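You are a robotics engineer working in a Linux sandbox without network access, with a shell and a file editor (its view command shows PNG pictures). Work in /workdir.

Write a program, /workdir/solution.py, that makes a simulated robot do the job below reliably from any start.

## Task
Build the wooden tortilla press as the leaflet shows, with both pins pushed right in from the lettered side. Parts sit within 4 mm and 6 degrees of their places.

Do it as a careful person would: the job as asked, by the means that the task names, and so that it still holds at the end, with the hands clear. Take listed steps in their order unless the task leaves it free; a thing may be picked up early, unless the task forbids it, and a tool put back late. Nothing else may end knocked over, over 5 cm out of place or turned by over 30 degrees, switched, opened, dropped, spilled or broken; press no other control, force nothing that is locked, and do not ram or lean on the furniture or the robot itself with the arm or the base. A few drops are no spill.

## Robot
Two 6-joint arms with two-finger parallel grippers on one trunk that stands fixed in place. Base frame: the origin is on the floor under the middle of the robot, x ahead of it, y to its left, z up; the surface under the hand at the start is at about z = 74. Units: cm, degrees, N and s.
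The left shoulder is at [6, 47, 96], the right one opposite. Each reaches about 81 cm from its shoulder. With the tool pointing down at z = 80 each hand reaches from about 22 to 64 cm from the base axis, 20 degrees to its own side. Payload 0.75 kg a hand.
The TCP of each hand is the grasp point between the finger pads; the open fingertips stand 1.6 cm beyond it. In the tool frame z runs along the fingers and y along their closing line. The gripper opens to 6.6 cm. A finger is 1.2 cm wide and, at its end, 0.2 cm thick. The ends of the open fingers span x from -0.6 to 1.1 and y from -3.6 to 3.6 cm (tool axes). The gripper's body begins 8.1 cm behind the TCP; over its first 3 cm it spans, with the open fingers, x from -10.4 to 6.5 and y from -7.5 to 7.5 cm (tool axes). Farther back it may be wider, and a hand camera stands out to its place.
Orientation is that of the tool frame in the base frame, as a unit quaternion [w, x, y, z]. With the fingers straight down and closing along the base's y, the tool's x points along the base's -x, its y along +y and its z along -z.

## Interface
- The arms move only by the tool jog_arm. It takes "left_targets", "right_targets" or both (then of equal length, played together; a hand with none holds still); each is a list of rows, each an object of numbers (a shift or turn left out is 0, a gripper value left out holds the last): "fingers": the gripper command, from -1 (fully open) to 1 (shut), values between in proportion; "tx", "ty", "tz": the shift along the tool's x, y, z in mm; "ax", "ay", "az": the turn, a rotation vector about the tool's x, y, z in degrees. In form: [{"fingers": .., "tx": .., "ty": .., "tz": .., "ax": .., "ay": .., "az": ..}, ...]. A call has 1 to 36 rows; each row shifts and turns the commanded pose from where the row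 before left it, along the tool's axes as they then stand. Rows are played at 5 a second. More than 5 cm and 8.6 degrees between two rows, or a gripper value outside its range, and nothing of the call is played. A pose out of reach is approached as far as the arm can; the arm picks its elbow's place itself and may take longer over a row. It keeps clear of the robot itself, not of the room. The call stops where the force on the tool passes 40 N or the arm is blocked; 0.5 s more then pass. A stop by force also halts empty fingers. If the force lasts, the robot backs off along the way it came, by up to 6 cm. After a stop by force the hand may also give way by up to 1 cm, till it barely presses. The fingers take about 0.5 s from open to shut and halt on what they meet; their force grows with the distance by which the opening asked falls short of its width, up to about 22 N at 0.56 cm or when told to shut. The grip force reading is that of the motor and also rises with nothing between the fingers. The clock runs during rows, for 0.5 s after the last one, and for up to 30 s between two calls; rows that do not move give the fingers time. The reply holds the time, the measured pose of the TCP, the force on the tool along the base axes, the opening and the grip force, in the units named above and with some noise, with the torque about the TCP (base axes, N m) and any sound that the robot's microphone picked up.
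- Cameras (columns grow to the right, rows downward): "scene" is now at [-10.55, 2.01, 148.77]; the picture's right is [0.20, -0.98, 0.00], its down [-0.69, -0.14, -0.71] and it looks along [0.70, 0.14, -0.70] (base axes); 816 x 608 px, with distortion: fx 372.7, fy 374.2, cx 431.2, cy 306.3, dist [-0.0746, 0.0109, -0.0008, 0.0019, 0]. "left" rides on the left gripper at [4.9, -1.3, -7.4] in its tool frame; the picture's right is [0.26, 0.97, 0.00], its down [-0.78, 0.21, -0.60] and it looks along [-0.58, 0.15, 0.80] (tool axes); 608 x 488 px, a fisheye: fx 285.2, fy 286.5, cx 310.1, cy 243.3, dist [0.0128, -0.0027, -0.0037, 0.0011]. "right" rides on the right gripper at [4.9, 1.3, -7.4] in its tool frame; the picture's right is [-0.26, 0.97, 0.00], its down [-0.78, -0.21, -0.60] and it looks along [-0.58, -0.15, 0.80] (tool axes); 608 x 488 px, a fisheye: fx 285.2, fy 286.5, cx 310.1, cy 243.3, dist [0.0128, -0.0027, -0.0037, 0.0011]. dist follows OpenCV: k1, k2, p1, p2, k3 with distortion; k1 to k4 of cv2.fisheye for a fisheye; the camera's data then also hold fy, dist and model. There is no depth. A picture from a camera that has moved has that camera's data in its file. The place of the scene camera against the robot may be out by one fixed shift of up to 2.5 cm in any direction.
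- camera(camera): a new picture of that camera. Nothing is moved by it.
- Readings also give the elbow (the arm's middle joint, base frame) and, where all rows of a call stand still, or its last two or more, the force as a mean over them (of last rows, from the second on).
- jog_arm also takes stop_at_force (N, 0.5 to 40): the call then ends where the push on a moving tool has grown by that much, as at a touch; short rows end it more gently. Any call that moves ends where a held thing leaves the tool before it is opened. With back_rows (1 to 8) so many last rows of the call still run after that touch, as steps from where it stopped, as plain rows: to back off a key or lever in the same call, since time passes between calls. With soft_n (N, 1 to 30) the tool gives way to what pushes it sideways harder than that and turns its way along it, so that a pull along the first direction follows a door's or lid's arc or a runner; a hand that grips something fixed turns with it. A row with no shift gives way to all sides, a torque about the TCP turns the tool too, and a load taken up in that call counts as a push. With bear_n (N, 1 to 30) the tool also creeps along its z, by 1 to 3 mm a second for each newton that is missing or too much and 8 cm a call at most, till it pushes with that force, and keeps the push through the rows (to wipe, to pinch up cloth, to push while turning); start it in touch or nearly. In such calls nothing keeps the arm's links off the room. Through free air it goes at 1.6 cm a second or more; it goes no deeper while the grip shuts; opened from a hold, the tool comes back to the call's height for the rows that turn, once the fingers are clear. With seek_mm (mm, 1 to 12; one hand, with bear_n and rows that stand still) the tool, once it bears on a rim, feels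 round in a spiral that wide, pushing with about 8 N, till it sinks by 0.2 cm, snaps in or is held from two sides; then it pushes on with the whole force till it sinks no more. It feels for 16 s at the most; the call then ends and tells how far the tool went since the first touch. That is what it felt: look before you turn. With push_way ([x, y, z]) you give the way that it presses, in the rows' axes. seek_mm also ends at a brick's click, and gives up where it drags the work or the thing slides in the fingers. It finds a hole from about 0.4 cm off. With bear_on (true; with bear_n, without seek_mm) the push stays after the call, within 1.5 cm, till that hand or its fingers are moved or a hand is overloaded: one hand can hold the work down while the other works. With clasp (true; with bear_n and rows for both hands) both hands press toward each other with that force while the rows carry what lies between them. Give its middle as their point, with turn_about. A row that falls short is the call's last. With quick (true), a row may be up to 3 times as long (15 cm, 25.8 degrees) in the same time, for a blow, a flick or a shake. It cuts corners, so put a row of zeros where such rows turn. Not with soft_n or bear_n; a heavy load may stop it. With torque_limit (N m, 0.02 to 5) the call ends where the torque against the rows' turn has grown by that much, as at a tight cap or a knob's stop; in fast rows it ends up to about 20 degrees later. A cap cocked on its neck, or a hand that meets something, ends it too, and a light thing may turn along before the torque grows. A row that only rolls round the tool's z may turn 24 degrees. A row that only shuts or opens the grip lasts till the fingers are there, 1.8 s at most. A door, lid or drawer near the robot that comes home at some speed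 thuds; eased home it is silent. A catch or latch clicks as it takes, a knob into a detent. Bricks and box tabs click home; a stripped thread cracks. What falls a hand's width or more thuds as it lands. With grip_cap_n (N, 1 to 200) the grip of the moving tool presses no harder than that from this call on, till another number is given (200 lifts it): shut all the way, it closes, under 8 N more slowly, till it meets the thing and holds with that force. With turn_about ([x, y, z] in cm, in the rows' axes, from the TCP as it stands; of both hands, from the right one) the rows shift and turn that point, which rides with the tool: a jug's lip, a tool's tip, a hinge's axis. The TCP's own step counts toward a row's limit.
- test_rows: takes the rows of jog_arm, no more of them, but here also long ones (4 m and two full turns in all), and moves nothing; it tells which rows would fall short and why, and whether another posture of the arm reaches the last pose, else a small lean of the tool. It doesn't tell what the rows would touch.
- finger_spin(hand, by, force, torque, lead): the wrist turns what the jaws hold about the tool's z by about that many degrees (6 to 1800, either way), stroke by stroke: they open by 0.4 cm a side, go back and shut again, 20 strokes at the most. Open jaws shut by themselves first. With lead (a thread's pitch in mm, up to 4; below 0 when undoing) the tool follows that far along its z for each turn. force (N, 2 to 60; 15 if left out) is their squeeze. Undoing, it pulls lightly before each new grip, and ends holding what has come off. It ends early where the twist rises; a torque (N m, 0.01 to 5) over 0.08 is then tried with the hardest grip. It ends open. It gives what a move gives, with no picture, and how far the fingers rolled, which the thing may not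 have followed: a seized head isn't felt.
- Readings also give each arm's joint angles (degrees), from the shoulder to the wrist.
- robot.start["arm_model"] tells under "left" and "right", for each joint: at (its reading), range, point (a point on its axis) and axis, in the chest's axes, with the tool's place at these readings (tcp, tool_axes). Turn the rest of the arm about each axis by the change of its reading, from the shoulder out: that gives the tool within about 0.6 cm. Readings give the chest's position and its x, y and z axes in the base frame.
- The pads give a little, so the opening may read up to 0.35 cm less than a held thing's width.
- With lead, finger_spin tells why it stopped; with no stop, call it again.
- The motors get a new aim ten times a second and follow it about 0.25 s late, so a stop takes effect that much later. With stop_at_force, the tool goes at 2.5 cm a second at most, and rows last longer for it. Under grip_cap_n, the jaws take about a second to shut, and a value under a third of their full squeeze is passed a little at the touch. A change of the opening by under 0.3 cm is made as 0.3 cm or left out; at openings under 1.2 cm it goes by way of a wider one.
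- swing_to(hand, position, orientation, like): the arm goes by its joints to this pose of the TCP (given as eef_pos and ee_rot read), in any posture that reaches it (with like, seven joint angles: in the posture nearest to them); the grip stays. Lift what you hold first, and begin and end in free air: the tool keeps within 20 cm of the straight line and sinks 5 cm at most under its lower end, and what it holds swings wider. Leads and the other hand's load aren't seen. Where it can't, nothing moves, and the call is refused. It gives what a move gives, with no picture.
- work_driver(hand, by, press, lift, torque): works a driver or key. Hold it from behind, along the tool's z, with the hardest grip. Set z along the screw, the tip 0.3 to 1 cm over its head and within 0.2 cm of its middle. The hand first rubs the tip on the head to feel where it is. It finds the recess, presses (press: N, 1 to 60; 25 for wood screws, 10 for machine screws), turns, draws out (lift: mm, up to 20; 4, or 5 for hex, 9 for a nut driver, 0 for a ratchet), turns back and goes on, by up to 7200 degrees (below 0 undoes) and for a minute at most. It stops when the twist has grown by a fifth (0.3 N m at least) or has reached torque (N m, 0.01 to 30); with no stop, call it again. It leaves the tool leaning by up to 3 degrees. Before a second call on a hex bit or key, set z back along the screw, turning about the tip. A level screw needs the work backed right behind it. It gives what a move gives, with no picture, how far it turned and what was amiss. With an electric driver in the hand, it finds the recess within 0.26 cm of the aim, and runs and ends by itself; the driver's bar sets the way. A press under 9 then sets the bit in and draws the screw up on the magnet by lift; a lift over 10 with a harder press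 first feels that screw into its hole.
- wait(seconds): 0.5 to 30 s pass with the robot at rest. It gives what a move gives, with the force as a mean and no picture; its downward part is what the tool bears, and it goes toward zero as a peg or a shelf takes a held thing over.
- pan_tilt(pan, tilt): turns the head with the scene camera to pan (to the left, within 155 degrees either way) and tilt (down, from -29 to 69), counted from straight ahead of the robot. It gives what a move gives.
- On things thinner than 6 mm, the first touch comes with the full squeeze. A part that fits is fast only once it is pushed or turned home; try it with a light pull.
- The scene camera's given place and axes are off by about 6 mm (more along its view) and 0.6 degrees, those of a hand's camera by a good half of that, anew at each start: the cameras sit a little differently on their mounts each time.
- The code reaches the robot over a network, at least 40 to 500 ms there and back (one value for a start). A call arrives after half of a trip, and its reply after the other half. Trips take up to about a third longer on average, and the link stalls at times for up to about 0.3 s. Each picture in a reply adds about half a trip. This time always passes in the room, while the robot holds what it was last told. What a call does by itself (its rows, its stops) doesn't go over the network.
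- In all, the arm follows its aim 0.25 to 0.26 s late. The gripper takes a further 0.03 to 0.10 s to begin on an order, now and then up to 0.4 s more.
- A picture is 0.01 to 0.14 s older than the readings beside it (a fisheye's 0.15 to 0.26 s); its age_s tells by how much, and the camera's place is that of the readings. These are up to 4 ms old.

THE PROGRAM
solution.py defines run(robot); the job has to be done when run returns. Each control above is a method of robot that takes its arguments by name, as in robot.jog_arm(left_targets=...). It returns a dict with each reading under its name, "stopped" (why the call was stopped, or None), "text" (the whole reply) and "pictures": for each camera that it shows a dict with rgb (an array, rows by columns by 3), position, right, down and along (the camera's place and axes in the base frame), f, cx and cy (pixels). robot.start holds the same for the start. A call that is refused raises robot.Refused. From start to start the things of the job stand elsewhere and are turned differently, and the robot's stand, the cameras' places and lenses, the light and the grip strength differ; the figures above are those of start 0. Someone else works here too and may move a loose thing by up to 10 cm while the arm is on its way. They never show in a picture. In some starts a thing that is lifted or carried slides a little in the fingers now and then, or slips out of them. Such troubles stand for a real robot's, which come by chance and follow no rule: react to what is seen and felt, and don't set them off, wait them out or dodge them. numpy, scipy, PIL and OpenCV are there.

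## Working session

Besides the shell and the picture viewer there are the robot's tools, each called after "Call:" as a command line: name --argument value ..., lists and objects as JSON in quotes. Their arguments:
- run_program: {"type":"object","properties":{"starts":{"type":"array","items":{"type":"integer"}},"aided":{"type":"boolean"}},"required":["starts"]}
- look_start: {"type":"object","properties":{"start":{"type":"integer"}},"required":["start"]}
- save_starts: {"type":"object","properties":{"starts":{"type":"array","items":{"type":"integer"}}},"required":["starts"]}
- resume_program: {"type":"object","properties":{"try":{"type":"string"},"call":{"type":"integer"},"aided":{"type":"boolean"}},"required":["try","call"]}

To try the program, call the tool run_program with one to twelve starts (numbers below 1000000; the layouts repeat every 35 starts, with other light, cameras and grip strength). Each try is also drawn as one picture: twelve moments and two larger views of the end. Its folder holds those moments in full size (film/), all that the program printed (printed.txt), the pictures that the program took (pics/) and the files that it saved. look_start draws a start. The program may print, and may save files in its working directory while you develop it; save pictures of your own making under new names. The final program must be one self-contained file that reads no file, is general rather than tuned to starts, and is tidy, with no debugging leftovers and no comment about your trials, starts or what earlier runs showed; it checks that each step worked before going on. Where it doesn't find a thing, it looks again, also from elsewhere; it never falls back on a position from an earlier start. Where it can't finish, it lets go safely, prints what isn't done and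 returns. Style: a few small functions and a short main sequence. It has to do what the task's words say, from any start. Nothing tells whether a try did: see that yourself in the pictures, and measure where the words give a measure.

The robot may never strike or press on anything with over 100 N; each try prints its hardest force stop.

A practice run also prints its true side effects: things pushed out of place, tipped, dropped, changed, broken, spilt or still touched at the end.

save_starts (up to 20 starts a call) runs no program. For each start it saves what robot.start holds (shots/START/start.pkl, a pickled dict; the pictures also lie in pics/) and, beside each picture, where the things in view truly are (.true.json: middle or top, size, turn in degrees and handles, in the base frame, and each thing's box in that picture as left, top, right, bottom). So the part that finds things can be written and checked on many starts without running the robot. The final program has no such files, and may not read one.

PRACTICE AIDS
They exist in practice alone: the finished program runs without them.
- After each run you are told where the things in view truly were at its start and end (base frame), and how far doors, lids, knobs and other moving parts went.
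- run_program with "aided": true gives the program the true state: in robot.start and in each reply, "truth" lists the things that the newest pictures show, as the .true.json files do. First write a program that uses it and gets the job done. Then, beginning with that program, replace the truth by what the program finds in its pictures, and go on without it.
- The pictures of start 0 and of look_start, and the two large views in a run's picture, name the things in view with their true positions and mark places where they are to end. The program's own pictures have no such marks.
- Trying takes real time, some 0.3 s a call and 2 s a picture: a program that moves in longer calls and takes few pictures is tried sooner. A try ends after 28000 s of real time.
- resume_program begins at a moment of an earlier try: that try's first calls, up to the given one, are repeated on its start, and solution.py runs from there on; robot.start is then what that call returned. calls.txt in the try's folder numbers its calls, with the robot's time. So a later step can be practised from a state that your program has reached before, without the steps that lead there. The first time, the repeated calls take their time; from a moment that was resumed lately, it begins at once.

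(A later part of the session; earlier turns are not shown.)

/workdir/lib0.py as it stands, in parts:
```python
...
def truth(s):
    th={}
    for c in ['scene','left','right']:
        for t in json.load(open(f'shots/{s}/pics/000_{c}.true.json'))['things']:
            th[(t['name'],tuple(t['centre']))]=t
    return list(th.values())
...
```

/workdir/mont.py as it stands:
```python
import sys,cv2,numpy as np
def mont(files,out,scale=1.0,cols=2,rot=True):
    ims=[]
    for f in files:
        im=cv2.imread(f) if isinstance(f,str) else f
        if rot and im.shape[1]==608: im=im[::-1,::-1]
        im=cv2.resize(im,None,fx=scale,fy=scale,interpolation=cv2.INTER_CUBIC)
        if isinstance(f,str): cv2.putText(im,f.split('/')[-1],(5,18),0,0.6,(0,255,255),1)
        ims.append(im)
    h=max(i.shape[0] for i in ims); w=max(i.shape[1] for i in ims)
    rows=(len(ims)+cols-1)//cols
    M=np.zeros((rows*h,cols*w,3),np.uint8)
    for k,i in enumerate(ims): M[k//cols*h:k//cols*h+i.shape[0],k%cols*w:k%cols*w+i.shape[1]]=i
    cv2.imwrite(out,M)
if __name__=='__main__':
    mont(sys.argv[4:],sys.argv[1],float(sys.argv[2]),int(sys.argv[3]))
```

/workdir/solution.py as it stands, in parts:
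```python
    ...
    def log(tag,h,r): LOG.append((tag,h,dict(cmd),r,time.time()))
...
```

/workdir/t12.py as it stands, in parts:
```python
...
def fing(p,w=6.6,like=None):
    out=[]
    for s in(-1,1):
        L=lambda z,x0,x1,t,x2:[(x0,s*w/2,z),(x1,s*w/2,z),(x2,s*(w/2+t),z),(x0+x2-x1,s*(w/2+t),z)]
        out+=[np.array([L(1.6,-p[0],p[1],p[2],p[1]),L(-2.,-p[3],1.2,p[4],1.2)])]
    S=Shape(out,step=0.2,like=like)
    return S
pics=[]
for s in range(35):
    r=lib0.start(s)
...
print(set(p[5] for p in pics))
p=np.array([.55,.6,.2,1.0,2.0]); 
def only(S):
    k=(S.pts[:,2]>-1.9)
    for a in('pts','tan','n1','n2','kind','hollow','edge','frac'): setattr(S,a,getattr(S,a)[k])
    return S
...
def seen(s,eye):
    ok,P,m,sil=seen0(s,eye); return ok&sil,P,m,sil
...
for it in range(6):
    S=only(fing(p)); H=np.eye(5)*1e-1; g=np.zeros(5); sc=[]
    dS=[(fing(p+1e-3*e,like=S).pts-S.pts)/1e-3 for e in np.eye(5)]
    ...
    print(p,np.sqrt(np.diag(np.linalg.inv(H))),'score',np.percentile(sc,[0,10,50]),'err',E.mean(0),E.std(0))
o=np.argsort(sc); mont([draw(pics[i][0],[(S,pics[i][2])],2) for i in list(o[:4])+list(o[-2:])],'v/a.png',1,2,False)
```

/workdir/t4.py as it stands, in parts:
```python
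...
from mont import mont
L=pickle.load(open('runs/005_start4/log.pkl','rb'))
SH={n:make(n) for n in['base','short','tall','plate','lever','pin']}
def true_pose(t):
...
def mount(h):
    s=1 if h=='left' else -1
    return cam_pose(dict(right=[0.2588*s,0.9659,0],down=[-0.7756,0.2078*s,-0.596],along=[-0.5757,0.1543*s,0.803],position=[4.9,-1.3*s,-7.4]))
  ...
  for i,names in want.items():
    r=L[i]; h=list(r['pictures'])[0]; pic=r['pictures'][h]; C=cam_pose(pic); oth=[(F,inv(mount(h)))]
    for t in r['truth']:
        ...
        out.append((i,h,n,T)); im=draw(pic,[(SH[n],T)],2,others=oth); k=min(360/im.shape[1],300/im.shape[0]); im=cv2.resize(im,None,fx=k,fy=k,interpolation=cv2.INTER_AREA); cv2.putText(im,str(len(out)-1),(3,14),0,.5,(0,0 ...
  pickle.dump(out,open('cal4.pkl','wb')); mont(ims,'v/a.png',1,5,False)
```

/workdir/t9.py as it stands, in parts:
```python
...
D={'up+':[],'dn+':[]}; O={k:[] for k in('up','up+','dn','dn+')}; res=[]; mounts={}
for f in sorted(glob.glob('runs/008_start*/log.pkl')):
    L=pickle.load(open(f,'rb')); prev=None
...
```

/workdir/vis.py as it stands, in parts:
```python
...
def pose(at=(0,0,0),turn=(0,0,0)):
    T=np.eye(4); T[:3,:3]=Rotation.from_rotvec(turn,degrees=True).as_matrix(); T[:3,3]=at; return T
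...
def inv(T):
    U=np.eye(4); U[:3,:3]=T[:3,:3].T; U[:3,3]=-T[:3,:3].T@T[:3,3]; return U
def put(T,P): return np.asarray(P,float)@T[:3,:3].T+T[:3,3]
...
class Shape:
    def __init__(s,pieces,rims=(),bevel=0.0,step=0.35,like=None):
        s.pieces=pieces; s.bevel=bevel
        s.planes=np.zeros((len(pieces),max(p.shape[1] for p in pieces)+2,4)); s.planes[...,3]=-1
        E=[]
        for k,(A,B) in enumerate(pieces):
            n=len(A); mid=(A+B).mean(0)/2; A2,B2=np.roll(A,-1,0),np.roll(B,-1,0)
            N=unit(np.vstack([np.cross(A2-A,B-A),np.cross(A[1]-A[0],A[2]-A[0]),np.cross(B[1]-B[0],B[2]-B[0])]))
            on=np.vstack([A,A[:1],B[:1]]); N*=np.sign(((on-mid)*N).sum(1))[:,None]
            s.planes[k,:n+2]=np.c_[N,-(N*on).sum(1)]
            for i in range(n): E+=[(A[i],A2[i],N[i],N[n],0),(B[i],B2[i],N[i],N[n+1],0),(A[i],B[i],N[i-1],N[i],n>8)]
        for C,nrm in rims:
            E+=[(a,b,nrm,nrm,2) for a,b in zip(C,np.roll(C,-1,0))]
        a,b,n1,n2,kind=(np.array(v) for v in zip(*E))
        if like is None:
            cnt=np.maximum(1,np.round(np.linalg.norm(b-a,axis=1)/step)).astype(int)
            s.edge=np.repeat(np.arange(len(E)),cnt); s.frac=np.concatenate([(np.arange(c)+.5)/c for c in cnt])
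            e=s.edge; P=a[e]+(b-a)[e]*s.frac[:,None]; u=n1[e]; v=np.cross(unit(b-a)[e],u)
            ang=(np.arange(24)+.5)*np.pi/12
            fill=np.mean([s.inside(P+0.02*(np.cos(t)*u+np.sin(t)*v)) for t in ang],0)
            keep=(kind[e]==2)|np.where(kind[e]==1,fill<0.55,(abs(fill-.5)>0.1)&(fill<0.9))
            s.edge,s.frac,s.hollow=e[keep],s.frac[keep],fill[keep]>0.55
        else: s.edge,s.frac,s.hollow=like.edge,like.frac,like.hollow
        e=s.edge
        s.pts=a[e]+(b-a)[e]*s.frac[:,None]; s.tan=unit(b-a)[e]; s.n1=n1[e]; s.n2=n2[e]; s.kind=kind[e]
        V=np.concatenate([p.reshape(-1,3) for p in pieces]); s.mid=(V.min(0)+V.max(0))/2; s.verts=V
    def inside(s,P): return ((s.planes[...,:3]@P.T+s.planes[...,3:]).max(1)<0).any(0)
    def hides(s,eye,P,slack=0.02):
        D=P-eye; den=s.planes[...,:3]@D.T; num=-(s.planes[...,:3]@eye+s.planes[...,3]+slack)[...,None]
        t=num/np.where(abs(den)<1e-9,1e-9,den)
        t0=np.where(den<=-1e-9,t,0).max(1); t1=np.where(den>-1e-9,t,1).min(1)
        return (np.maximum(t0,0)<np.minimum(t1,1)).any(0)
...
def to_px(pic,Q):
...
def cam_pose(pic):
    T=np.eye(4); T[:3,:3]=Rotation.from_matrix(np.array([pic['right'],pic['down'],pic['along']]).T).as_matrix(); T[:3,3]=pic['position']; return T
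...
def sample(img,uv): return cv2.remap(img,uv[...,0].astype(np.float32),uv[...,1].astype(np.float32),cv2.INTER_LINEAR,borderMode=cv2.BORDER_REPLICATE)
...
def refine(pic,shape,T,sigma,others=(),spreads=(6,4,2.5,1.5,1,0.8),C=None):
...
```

View /workdir/v/a.png

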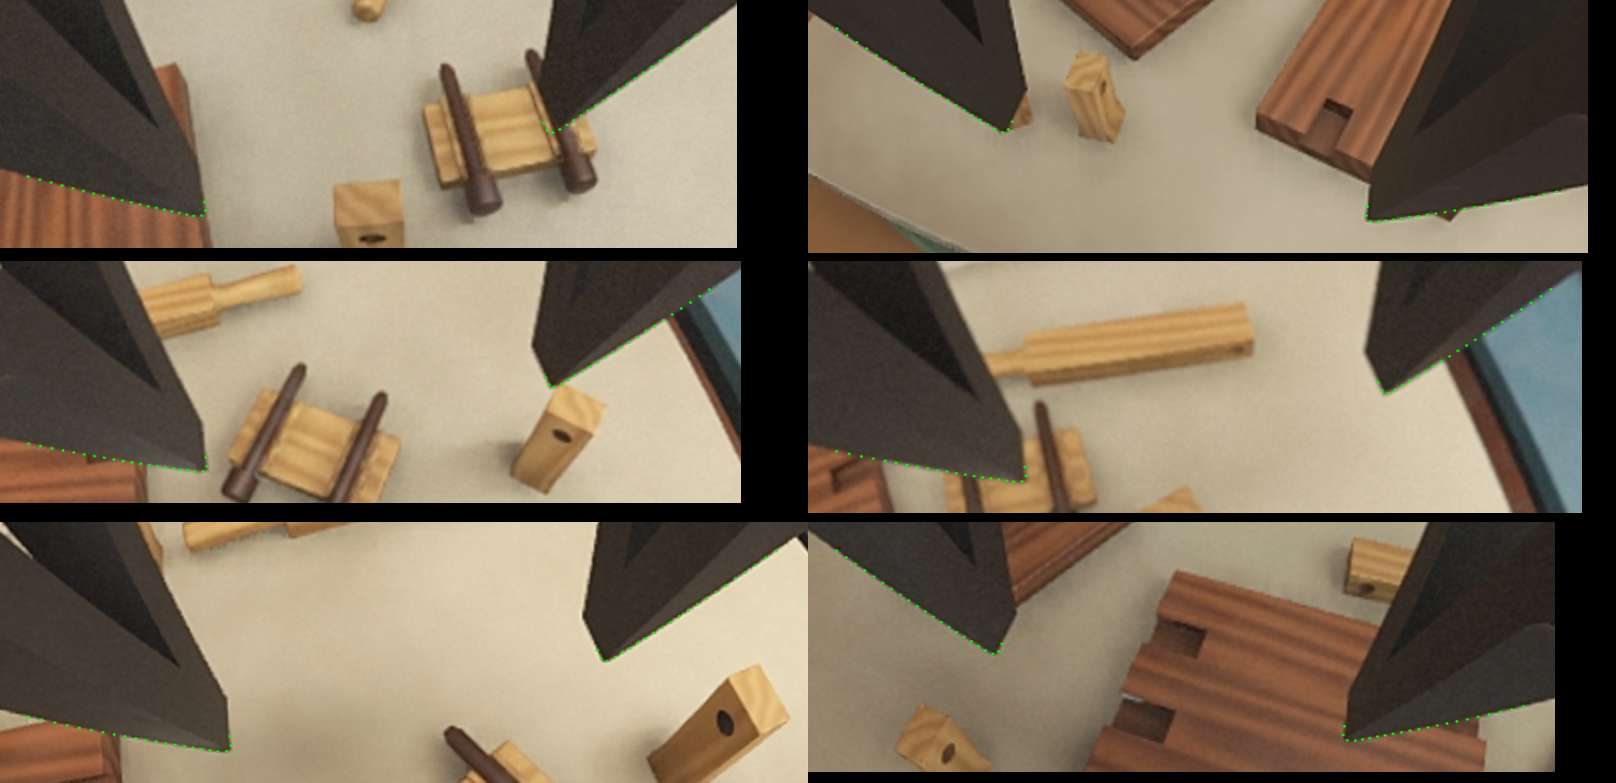

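```bash
cd /workdir; cat > t13.py <<'E'
exec(open('t12.py').read().split("SIG=")[0].replace('range(35)','range(1)'))
S=only(fing(p)); pic,T=pics[0][:2]; eye=inv(T)[:3,3]; print(eye)
ok,P,m,sil=S.seen(eye); hid=S.hides(eye,S.pts)
for e in np.unique(S.edge):
    k=S.edge==e; print(e,k.sum(),S.pts[k][0],S.pts[k][-1],S.n1[k][0],S.n2[k][0],ok[k].sum(),hid[k].sum(),S.kind[k][0])
E
python3 t13.py
```

```text
{6.6}
[ 5.02 -1.35 -7.51]
0 6 [-0.45 -3.3   1.6 ] [ 0.5 -3.3  1.6] [-0.  1.  0.] [-0. -0.  1.] 6 0 0
2 17 [-0.56 -3.3   1.5 ] [-0.96 -3.3  -1.7 ] [ 0.  0. -1.] [-0.  1.  0.] 0 0 0
3 1 [ 0.6 -3.4  1.6] [ 0.6 -3.4  1.6] [0.99 0.   0.16] [-0. -0.  1.] 1 0 0
5 17 [ 0.62 -3.3   1.5 ] [ 1.15 -3.3  -1.7 ] [-0.  1.  0.] [0.99 0.   0.16] 0 0 0
6 6 [ 0.5 -3.5  1.6] [-0.45 -3.5   1.6 ] [ 0.   -0.89  0.45] [-0. -0.  1.] 0 6 0
8 19 [ 0.61 -3.54  1.51] [ 1.16 -5.17 -1.73] [0.99 0.   0.16] [ 0.   -0.89  0.45] 19 0 0
9 1 [-0.55 -3.4   1.6 ] [-0.55 -3.4   1.6 ] [-0.99  0.    0.12] [-0. -0.  1.] 0 1 0
11 19 [-0.56 -3.54  1.51] [-0.97 -5.17 -1.73] [ 0.   -0.89  0.45] [-0.99  0.    0.12] 0 19 0
12 6 [-0.45  3.3   1.6 ] [0.5 3.3 1.6] [ 0. -1. -0.] [0. 0. 1.] 6 0 0
14 17 [-0.56  3.3   1.5 ] [-0.96  3.3  -1.7 ] [-0. -0. -1.] [ 0. -1. -0.] 0 0 0
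15 1 [0.6 3.4 1.6] [0.6 3.4 1.6] [ 0.99 -0.    0.16] [0. 0. 1.] 1 0 0
17 17 [0.62 3.3  1.5 ] [ 1.15  3.3  -1.7 ] [ 0. -1. -0.] [ 0.99 -0.    0.16] 0 0 0
18 6 [0.5 3.5 1.6] [-0.45  3.5   1.6 ] [0.   0.89 0.45] [0. 0. 1.] 0 6 0
20 19 [0.61 3.54 1.51] [ 1.16  5.17 -1.73] [ 0.99 -0.    0.16] [0.   0.89 0.45] 19 0 0
21 1 [-0.55  3.4   1.6 ] [-0.55  3.4   1.6 ] [-0.99 -0.    0.12] [0. 0. 1.] 0 1 0
23 19 [-0.56  3.54  1.51] [-0.97  5.17 -1.73] [0.   0.89 0.45] [-0.99 -0.    0.12] 0 19 0
```

```bash
cd /workdir; sed -i 's/(A\[i\],B\[i\],N\[i-1\],N\[i\],n>8)/(A[i],B[i],N[(i-1)%n],N[i],n>8)/' vis.py; python3 t12.py
```

```text
{6.59, 6.6, 6.61}
[0.73 0.29 0.13 1.34 1.08] [0.01 0.01 0.01 0.01 0.04] score [0.91 0.92 0.94] err [ 0.33 -0.04 -0.15  0.03 -0.   -0.01] [0.25 0.22 0.31 0.32 0.06 0.32]
[0.71 0.29 0.11 1.34 1.05] [0.01 0.01 0.01 0.01 0.03] score [0.47 0.94 0.95] err [ 0.57 -0.04 -0.17  0.04  0.1  -0.01] [0.27 0.23 0.47 0.4  0.13 0.14]
[0.72 0.28 0.1  1.34 1.02] [0.01 0.01 0.01 0.01 0.03] score [0.46 0.93 0.95] err [ 0.57 -0.04 -0.17  0.04  0.06 -0.01] [0.27 0.23 0.48 0.4  0.12 0.14]
[0.72 0.27 0.11 1.35 1.  ] [0.01 0.01 0.01 0.01 0.03] score [0.45 0.93 0.95] err [ 0.57 -0.04 -0.17  0.05  0.06 -0.01] [0.27 0.23 0.49 0.48 0.14 0.16]
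[0.72 0.27 0.11 1.34 1.  ] [0.01 0.01 0.01 0.01 0.03] score [0.45 0.93 0.95] err [ 0.58 -0.04 -0.17  0.05  0.06 -0.01] [0.27 0.23 0.5  0.55 0.16 0.17]
[0.72 0.27 0.11 1.34 1.  ] [0.01 0.01 0.01 0.01 0.03] score [0.46 0.93 0.95] err [ 0.57 -0.04 -0.17  0.05  0.06 -0.  ] [0.27 0.23 0.51 0.61 0.17 0.17]
```

View /workdir/v/a.png

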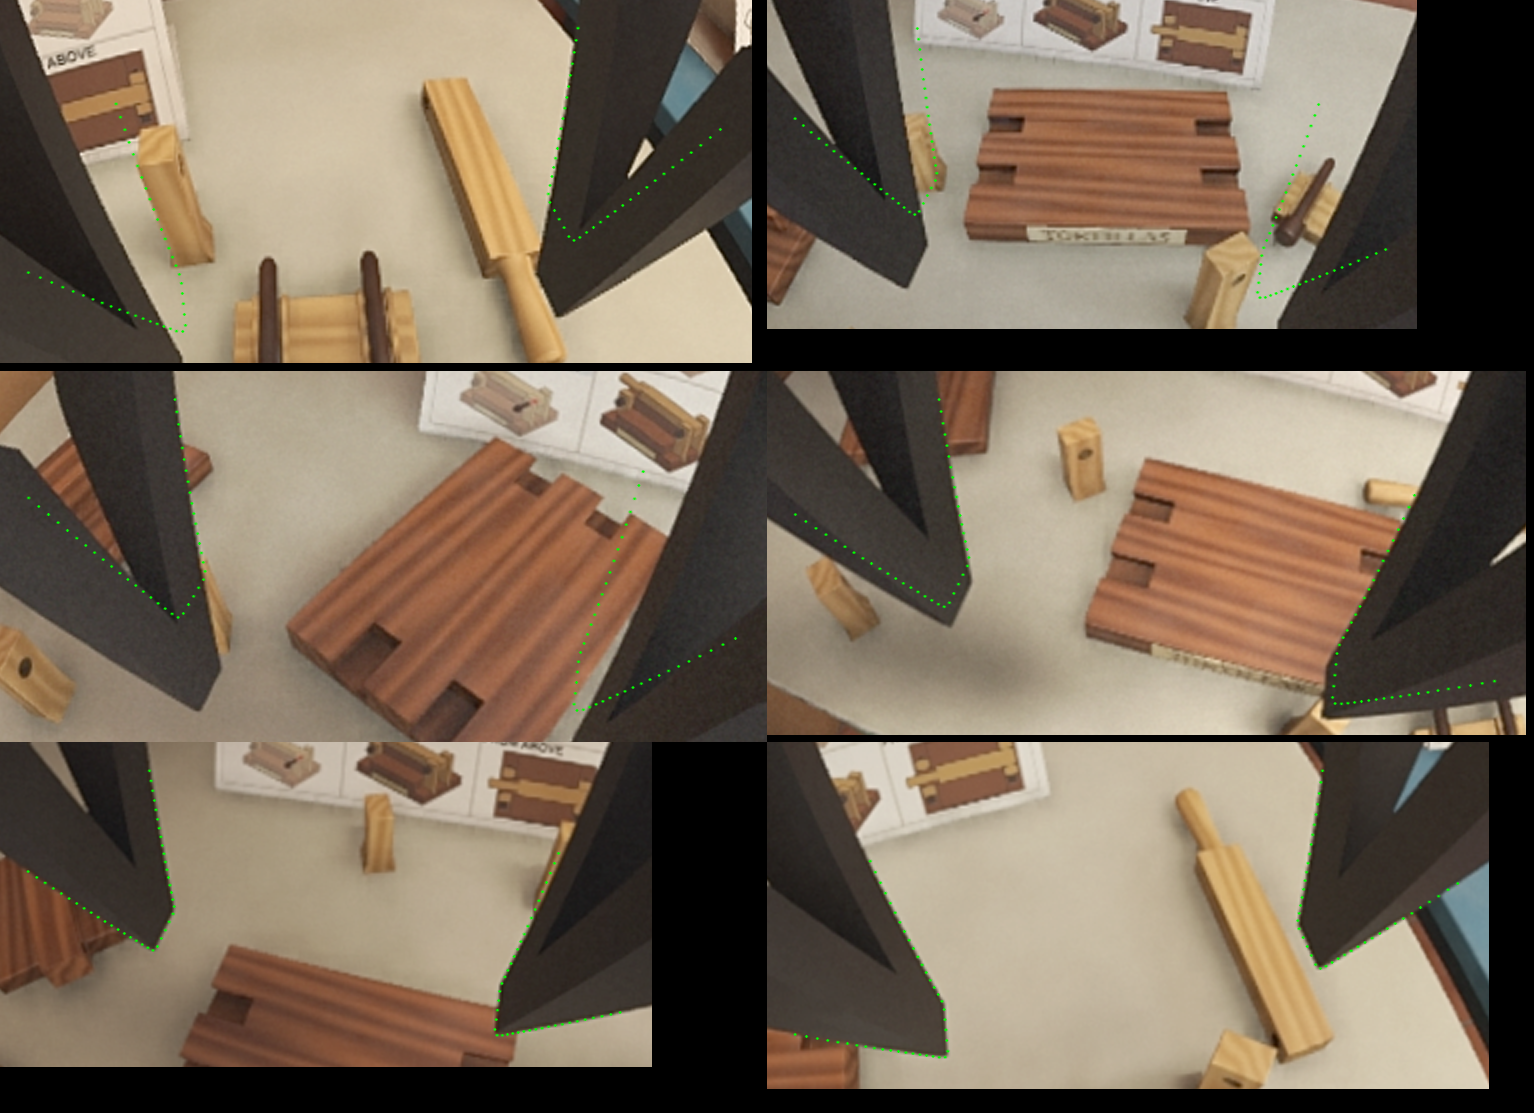

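```bash
cd /workdir; python3 - <<'E'
s=open('t12.py').read()
s=s.replace("L(1.6,-p[0],p[1],p[2],p[1]),L(-2.,-p[3],1.2,p[4],1.2)","L(p[5],-p[0],p[1],p[2],p[1]),L(-2.,-p[3],p[6],p[4],p[6])")
s=s.replace("p=np.array([.55,.6,.2,1.0,2.0])","p=np.array([.15,.85,.11,.8,1.0,1.45,1.75])").replace('np.eye(5)','np.eye(7)').replace('zeros(5)','zeros(7)')
s=s.replace("o=np.argsort","N=np.array([six(mount(P[4])@P[2]) for P in pics]); print('nominal',N.mean(0),N.std(0)); print(np.abs(E).max(0)); print(E[::2].mean(0),E[1::2].mean(0))\no=np.argsort")
open('t12.py','w').write(s)
E
python3 t12.py
```

```text
{6.59, 6.6, 6.61}
[0.11 0.89 0.09 0.74 0.94 1.57 1.82] [0.04 0.04 0.01 0.04 0.03 0.04 0.04] score [0.92 0.94 0.95] err [ 0.06 -0.04  0.03  0.04  0.08 -0.02] [0.25 0.22 0.31 0.35 0.12 0.16]
[0.11 0.89 0.09 0.73 0.93 1.57 1.83] [0.04 0.04 0.01 0.04 0.03 0.04 0.04] score [0.93 0.94 0.95] err [ 0.02 -0.04 -0.05  0.05  0.   -0.02] [0.25 0.22 0.31 0.41 0.13 0.17]
[0.11 0.89 0.09 0.73 0.92 1.58 1.83] [0.04 0.04 0.01 0.04 0.03 0.04 0.04] score [0.93 0.94 0.95] err [ 0.02 -0.04 -0.05  0.05  0.   -0.02] [0.25 0.22 0.31 0.41 0.13 0.17]
[0.11 0.89 0.09 0.73 0.92 1.58 1.83] [0.04 0.04 0.01 0.04 0.03 0.04 0.04] score [0.92 0.94 0.95] err [ 0.02 -0.04 -0.05  0.05  0.01 -0.02] [0.25 0.22 0.31 0.49 0.15 0.19]
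[0.11 0.89 0.09 0.73 0.92 1.58 1.83] [0.04 0.04 0.01 0.04 0.03 0.04 0.04] score [0.93 0.95 0.95] err [ 0.02 -0.04 -0.05  0.06  0.01 -0.02] [0.25 0.22 0.31 0.56 0.18 0.19]
[0.11 0.89 0.09 0.73 0.92 1.58 1.83] [0.04 0.04 0.01 0.04 0.03 0.04 0.04] score [0.93 0.95 0.95] err [ 0.02 -0.04 -0.05  0.06  0.01 -0.02] [0.25 0.22 0.31 0.61 0.2  0.18]
nominal [ 0.06 -0.05  0.05  0.05  0.03 -0.02] [0.24 0.22 0.31 0.6  0.21 0.18]
[0.55 0.59 0.66 1.01 0.37 0.48]
[ 0.08 -0.07 -0.09 -0.52  0.05  0.04] [-0.04 -0.01  0.    0.65 -0.03 -0.09]
```

```bash
cd /workdir; cat > t14.py <<'E'
from t4 import *
import glob
np.set_printoptions(precision=2,suppress=True,linewidth=170)
ims=[]
for f in sorted(glob.glob('runs/008_start*/log.pkl')):
    L=pickle.load(open(f,'rb')); r=[x for x in L if x[0]=='scene'][0][3]; pic=r['pictures']['scene']; C=cam_pose(pic)
    rgb=cv2.GaussianBlur(pic['rgb'].astype(np.float32),(0,0),0.8); lg=np.log(rgb+4)
    X,Y=np.meshgrid(np.arange(36,64.),np.arange(-35,45.)); uv=to_px(pic,put(inv(C),np.stack([X,Y,0*X+74],-1)))
    t=np.median(sample(lg,uv).reshape(-1,3),0); d=lg-t
    F=np.stack([d[...,0]-d[...,1],d[...,1]-d[...,2],d[...,1]],-1)
    print(f,pic['rgb'].shape,pic['f'],np.exp(t),C[:3,3])
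    for th in r['truth']:
        n,W=true_pose(th)
        if n is None or n=='pin': continue
        best=max((refine(pic,SH[n],pose(turn=(a,b,0))@inv(C)@W,[1,1,1,1,1,1],spreads=(3,2,1.5,1)) for a in(-1,0,1) for b in(-1,0,1)),key=lambda x:x[1])
        V=SH[n].verts; P=np.random.uniform(V.min(0)+.5,V.max(0)-.5,(500,3)); P=P[SH[n].inside(P)]
        v=sample(F,to_px(pic,put(best[0],P))[None])[0]
        if n in('base','tall','plate'): print('   ',n,'%.2f'%best[1],(C@best[0]@inv(W)@pose(W[:3,3]))[:3,3]-W[:3,3],np.percentile(v,[10,50,90],axis=0).T.ravel())
    ims.append(np.hstack([pic['rgb'][100:500,100:760,::-1]]))
mont(ims,'v/a.png',0.7,4,False)
E
python3 t14.py
```

```text
runs/008_start1/log.pkl (608, 816, 3) 395.7 [146.05 125.49  98.65] [-11.35  -0.09 147.45]
    base 0.94 [ 0.05 -1.89  0.85] [ 0.38  0.43  0.47  0.18  0.23  0.28 -0.76 -0.59 -0.47]
    tall 0.91 [ 0.24 -2.04  0.51] [ 0.17  0.2   0.24  0.28  0.34  0.39 -0.68 -0.15  0.05]
    tall 0.92 [ 0.35 -2.19  0.83] [ 0.18  0.23  0.27  0.31  0.34  0.41 -0.62 -0.41 -0.03]
    plate 0.86 [-0.26 -1.8   1.09] [ 0.4   0.44  0.48  0.19  0.24  0.28 -1.14 -0.82 -0.65]
runs/008_start12/log.pkl (608, 816, 3) 431.2 [167.5  155.32 129.08] [-11.67   1.05 147.17]
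    base 0.95 [-1.28  0.06  1.12] [ 0.4   0.45  0.51  0.23  0.28  0.35 -0.81 -0.63 -0.47]
    tall 0.94 [-0.97 -0.01  0.79] [ 0.14  0.28  0.33  0.32  0.4   0.48 -0.77 -0.56  0.03]
    tall 0.94 [-0.24 -0.41  0.01] [ 0.15  0.22  0.27  0.34  0.41  0.49 -0.37 -0.23  0.02]
    plate 0.90 [-1.55  0.23  1.61] [ 0.47  0.51  0.56  0.26  0.31  0.36 -1.31 -1.13 -0.88]
runs/008_start13/log.pkl (608, 816, 3) 398.5 [161.31 139.81 106.62] [-10.23   1.1  149.06]
    base 0.93 [ 1.59 -0.73 -0.3 ] [ 0.42  0.46  0.51  0.21  0.26  0.31 -0.81 -0.62 -0.51]
    tall 0.94 [ 0.92 -0.54  0.49] [ 0.15  0.22  0.27  0.29  0.33  0.39 -0.47 -0.33  0.01]
    tall 0.87 [ 0.71 -0.63  0.5 ] [ 0.14  0.25  0.29  0.34  0.39  0.43 -0.57 -0.4   0.03]
    plate 0.92 [ 1.92 -0.76 -0.43] [ 0.46  0.5   0.54  0.22  0.28  0.33 -1.04 -0.83 -0.61]
runs/008_start16/log.pkl (608, 816, 3) 435.9 [146.94 129.89 104.07] [-12.08   0.32 146.68]
    base 0.94 [-1.03  1.52  1.05] [ 0.41  0.45  0.49  0.16  0.21  0.27 -0.92 -0.76 -0.63]
    tall 0.94 [-0.11  1.63  0.14] [ 0.18  0.21  0.25  0.31  0.35  0.41 -0.42 -0.25 -0.15]
    tall 0.94 [-0.27  1.39  0.55] [ 0.18  0.22  0.25  0.27  0.33  0.37 -0.5  -0.35 -0.14]
    plate 0.90 [-0.86  2.02  0.38] [ 0.44  0.48  0.54  0.18  0.25  0.29 -1.35 -1.02 -0.81]
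runs/008_start17/log.pkl (608, 816, 3) 470.4 [175.18 145.89 110.57] [-11.89   0.57 146.88]
    base 0.91 [-0.75 -1.86  0.22] [ 0.4   0.45  0.5   0.21  0.26  0.31 -0.8  -0.6  -0.43]
    tall 0.94 [-0.61 -2.16  0.73] [ 0.08  0.23  0.26  0.22  0.34  0.39 -0.58 -0.45  0.19]
    tall 0.94 [-0.35 -2.13  0.34] [ 0.13  0.19  0.27  0.31  0.38  0.43 -0.59 -0.18  0.02]
    plate 0.90 [-1.77 -1.98  0.64] [ 0.44  0.48  0.52  0.19  0.24  0.29 -1.27 -1.12 -0.87]
runs/008_start2/log.pkl (608, 816, 3) 431.3 [143.52 127.81 104.15] [-12.31  -1.55 146.58]
    base 0.91 [ 2.33  0.4  -0.07] [ 0.4   0.43  0.47  0.19  0.24  0.28 -0.8  -0.63 -0.49]
    tall 0.94 [1.73 0.43 0.41] [ 0.16  0.22  0.25  0.28  0.32  0.38 -0.59 -0.36 -0.01]
    tall 0.93 [1.77 0.52 0.15] [ 0.2   0.27  0.3   0.29  0.34  0.4  -0.76 -0.64 -0.16]
    plate 0.90 [2.66 0.5  0.03] [ 0.41  0.45  0.5   0.15  0.21  0.27 -1.1  -0.96 -0.81]
runs/008_start20/log.pkl (608, 816, 3) 373.2 [137.25 117.26  90.9 ] [-10.03   1.35 149.45]
    base 0.91 [-0.65  2.09 -0.77] [ 0.38  0.41  0.45  0.14  0.18  0.24 -0.82 -0.68 -0.54]
    tall 0.92 [-0.51  1.95 -1.1 ] [ 0.11  0.16  0.22  0.27  0.32  0.37 -0.47 -0.12  0.06]
    tall 0.90 [-0.65  2.09 -0.9 ] [ 0.12  0.15  0.19  0.26  0.3   0.35 -0.29 -0.08  0.02]
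    plate 0.91 [-0.94  2.11 -0.21] [ 0.38  0.42  0.47  0.11  0.19  0.24 -1.   -0.84 -0.64]
runs/008_start29/log.pkl (608, 816, 3) 443.9 [156.35 130.69  93.02] [-10.37  -0.76 148.79]
    base 0.95 [ 2.59 -0.79  0.77] [ 0.36  0.42  0.48  0.2   0.25  0.32 -0.74 -0.51 -0.33]
    tall 0.95 [ 2.53 -0.91  0.75] [ 0.08  0.22  0.27  0.26  0.34  0.43 -0.75 -0.55  0.19]
    tall 0.91 [ 2.61 -0.9   0.86] [ 0.08  0.23  0.28  0.29  0.38  0.44 -0.52 -0.37  0.17]
    plate 0.91 [ 2.26 -0.81  1.04] [ 0.41  0.46  0.5   0.14  0.2   0.26 -1.29 -1.14 -0.93]
runs/008_start3/log.pkl (608, 816, 3) 486.2 [150.9  133.99 103.14] [-10.29  -0.87 148.92]
    base 0.93 [2.76 0.38 0.72] [ 0.41  0.45  0.49  0.18  0.23  0.29 -0.81 -0.65 -0.52]
    tall 0.93 [2.81 0.43 0.93] [ 0.17  0.24  0.29  0.3   0.36  0.41 -0.72 -0.42 -0.09]
    tall 0.93 [2.5  0.49 1.27] [ 0.14  0.24  0.28  0.27  0.32  0.38 -0.67 -0.42  0.06]
    plate 0.86 [2.97 0.56 0.3 ] [ 0.41  0.46  0.5   0.13  0.2   0.27 -1.16 -0.93 -0.74]
runs/008_start5/log.pkl (608, 816, 3) 401.8 [169.95 143.32 101.33] [-11.86   2.04 147.13]
    base 0.95 [-0.43 -0.14 -0.38] [ 0.34  0.39  0.44  0.12  0.16  0.22 -0.66 -0.47 -0.37]
    tall 0.95 [-0.12 -0.46 -0.77] [ 0.11  0.23  0.27  0.22  0.29  0.37 -0.66 -0.41  0.12]
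    tall 0.93 [-0.43  0.05 -0.2 ] [ 0.1   0.21  0.24  0.2   0.31  0.36 -0.42 -0.31  0.14]
    plate 0.90 [-1.21 -0.2   0.46] [ 0.41  0.44  0.47  0.13  0.18  0.23 -1.03 -0.84 -0.63]
runs/008_start7/log.pkl (608, 816, 3) 445.0 [152.12 126.47  99.83] [-11.67  -0.57 147.11]
    base 0.92 [-1.49  0.46  0.62] [ 0.37  0.41  0.45  0.17  0.21  0.27 -0.74 -0.54 -0.41]
    tall 0.92 [-0.86 -0.26 -0.26] [ 0.18  0.23  0.26  0.3   0.34  0.4  -0.69 -0.55 -0.1 ]
    tall 0.86 [-0.06 -0.79 -0.63] [ 0.14  0.2   0.26  0.31  0.35  0.42 -0.58 -0.23  0.07]
    plate 0.90 [-1.43  0.72  0.2 ] [ 0.38  0.41  0.44  0.13  0.18  0.23 -0.97 -0.78 -0.57]
runs/008_start9/log.pkl (608, 816, 3) 411.8 [157.24 142.46 119.25] [-11.44   0.51 147.36]
    base 0.89 [-1.06  0.07 -0.38] [ 0.36  0.42  0.48  0.22  0.28  0.34 -0.77 -0.56 -0.39]
    tall 0.90 [-0.91  0.11 -0.54] [ 0.11  0.18  0.24  0.27  0.33  0.37 -0.56 -0.19  0.12]
    tall 0.90 [-0.86 -0.3  -0.91] [ 0.14  0.2   0.24  0.31  0.38  0.43 -0.48 -0.27 -0.04]
    plate 0.90 [-1.19 -0.38 -0.09] [ 0.45  0.49  0.52  0.2   0.26  0.31 -1.36 -1.17 -0.98]
```

View /workdir/v/a.png

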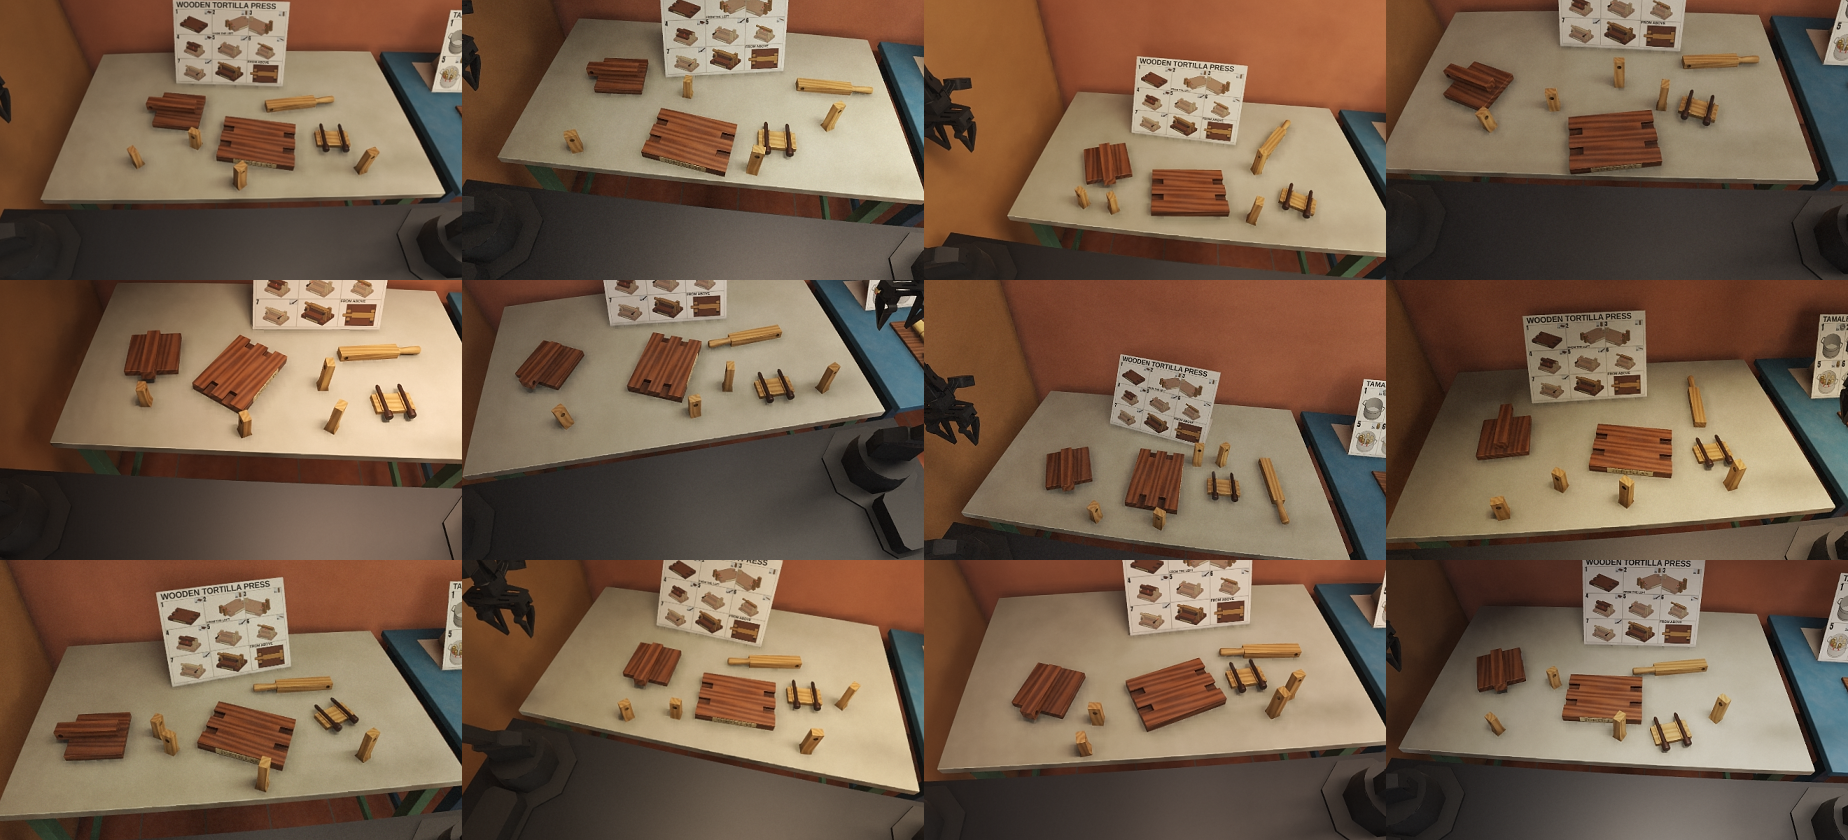

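```bash
cd /workdir; cat > t15.py <<'E'
from t4 import *
import glob,lib0
np.set_printoptions(precision=2,suppress=True,linewidth=170)
def feat(pic):
    lg=np.log(cv2.GaussianBlur(pic['rgb'].astype(np.float32),(0,0),0.8)+4); return np.stack([lg[...,0]-lg[...,1],lg[...,1]-lg[...,2],lg[...,1]],-1)
def tab(pic,F):
    X,Y=np.meshgrid(np.arange(36,64.),np.arange(-35,45.)); Q=put(inv(cam_pose(pic)),np.stack([X,Y,0*X+74],-1)).reshape(-1,3); uv=to_px(pic,Q); h,w=F.shape[:2]
    ok=(Q[:,2]>0.5*np.linalg.norm(Q,axis=1))&(uv>0).all(1)&(uv<(w,h)).all(1); v=sample(F,uv[ok][None])[0]
    return np.median(v[v[:,2]>np.percentile(v[:,2],65)],0)
for f in sorted(glob.glob('runs/008_start*/log.pkl'))[:4]:
    L=pickle.load(open(f,'rb')); print(f)
    print(np.array([tab(x[3]['pictures'][x[1]],feat(x[3]['pictures'][x[1]])) for x in L if x[0]=='cam']).T)
ims=[]
for f in sorted(glob.glob('runs/008_start*/log.pkl'))[:4]:
    L=pickle.load(open(f,'rb')); 
    for x in [x for x in L if x[0] in('scene','cam')][0:13:6]:
        pic=x[3]['pictures'][x[1]]; F=feat(pic); F-=tab(pic,F)
        im=np.clip(np.stack([128-F[...,1]*400,128+0*F[...,0],128+F[...,0]*400],-1),0,255).astype(np.uint8)
        ims.append(im[60:548,104:712] if x[0]=='scene' else np.ascontiguousarray(im[::-1,::-1]))
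mont(ims,'v/a.png',0.72,3,False)
L=pickle.load(open('runs/005_start4/log.pkl','rb'))
for i,h,n,T in pickle.load(open('cal4.pkl','rb')):
    pic=L[i]['pictures'][h]; F=feat(pic); F-=tab(pic,F)
    V=SH[n].verts; P=np.random.uniform(V.min(0)+.3,V.max(0)-.3,(500,3)); P=P[SH[n].inside(P)]
    if n=='pin' or i%3==0: print(i,n,np.percentile(sample(F,to_px(pic,put(T,P))[None])[0],[20,50,80],axis=0).T.ravel())
print([t for t in lib0.truth(19) if 'leaf' in t['name']])
E
python3 t15.py
```

```text
runs/008_start1/log.pkl
[[0.11 0.11 0.11 0.11 0.11 0.12 0.13 0.14 0.13 0.12 0.13 0.12]
 [0.2  0.22 0.21 0.21 0.21 0.22 0.23 0.23 0.23 0.22 0.22 0.22]
 [5.03 4.91 4.89 4.92 4.95 4.93 4.79 4.86 4.82 4.88 4.89 4.94]]
runs/008_start12/log.pkl
[[0.07 0.05 0.06 0.05 0.05 0.06 0.1  0.1  0.09 0.09 0.07 0.08]
 [0.15 0.14 0.15 0.14 0.14 0.15 0.22 0.22 0.21 0.21 0.2  0.2 ]
 [5.1  5.2  5.11 5.19 5.15 5.2  5.   5.02 5.1  5.12 5.26 5.2 ]]
runs/008_start13/log.pkl
[[0.14 0.14 0.15 0.14 0.13 0.16 0.08 0.08 0.1  0.09 0.1  0.1 ]
 [0.2  0.2  0.22 0.21 0.2  0.23 0.2  0.2  0.2  0.2  0.23 0.22]
 [5.11 5.17 5.05 5.13 5.1  5.03 5.28 5.18 5.14 5.19 5.12 5.18]]
runs/008_start16/log.pkl
[[0.15 0.15 0.15 0.15 0.15 0.14]
 [0.23 0.23 0.24 0.23 0.24 0.21]
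 [4.88 4.85 4.93 4.95 4.97 4.92]]
3 base [ 0.33  0.37  0.44  0.1   0.16  0.21 -1.09 -0.76 -0.64]
9 short [ 0.27  0.32  0.34  0.37  0.41  0.46 -1.24 -0.99 -0.54]
12 plate [ 0.4   0.45  0.47  0.09  0.16  0.23 -1.73 -1.3  -0.99]
15 tall [ 0.29  0.35  0.36  0.37  0.42  0.44 -1.15 -1.07 -0.94]
15 pin [ 0.2   0.24  0.3  -0.01  0.02  0.05 -1.75 -1.51 -1.17]
15 pin [ 0.22  0.27  0.32  0.    0.04  0.08 -1.75 -1.55 -1.3 ]
16 pin [ 0.28  0.36  0.42  0.08  0.15  0.18 -1.58 -1.32 -1.16]
16 pin [ 0.26  0.36  0.39  0.08  0.15  0.19 -1.59 -1.26 -1.15]
17 pin [ 0.16  0.23  0.32 -0.    0.07  0.12 -1.57 -1.31 -0.74]
17 pin [ 0.2   0.26  0.34  0.01  0.06  0.12 -1.55 -1.27 -0.88]
18 tall [ 0.24  0.27  0.32  0.42  0.46  0.49 -0.65 -0.52 -0.44]
18 pin [ 0.31  0.37  0.42  0.13  0.16  0.23 -1.54 -1.37 -1.14]
18 pin [ 0.29  0.35  0.42  0.11  0.16  0.2  -1.37 -1.18 -1.08]
21 lever [ 0.23  0.27  0.3   0.41  0.44  0.48 -0.58 -0.42 -0.3 ]
24 lever [ 0.18  0.21  0.24  0.39  0.42  0.46 -0.24 -0.16 -0.07]
[{'name': 'tortilla press leaflet', 'centre': [75.9, 15.2, 87.3], 'size': [42.0, 19.3, 26.5], 'yaw': -99.0, 'tilt': 0, 'foot_top_z': [74.0, 100.5], 'box': [389, 263, 552, 443]}]
```

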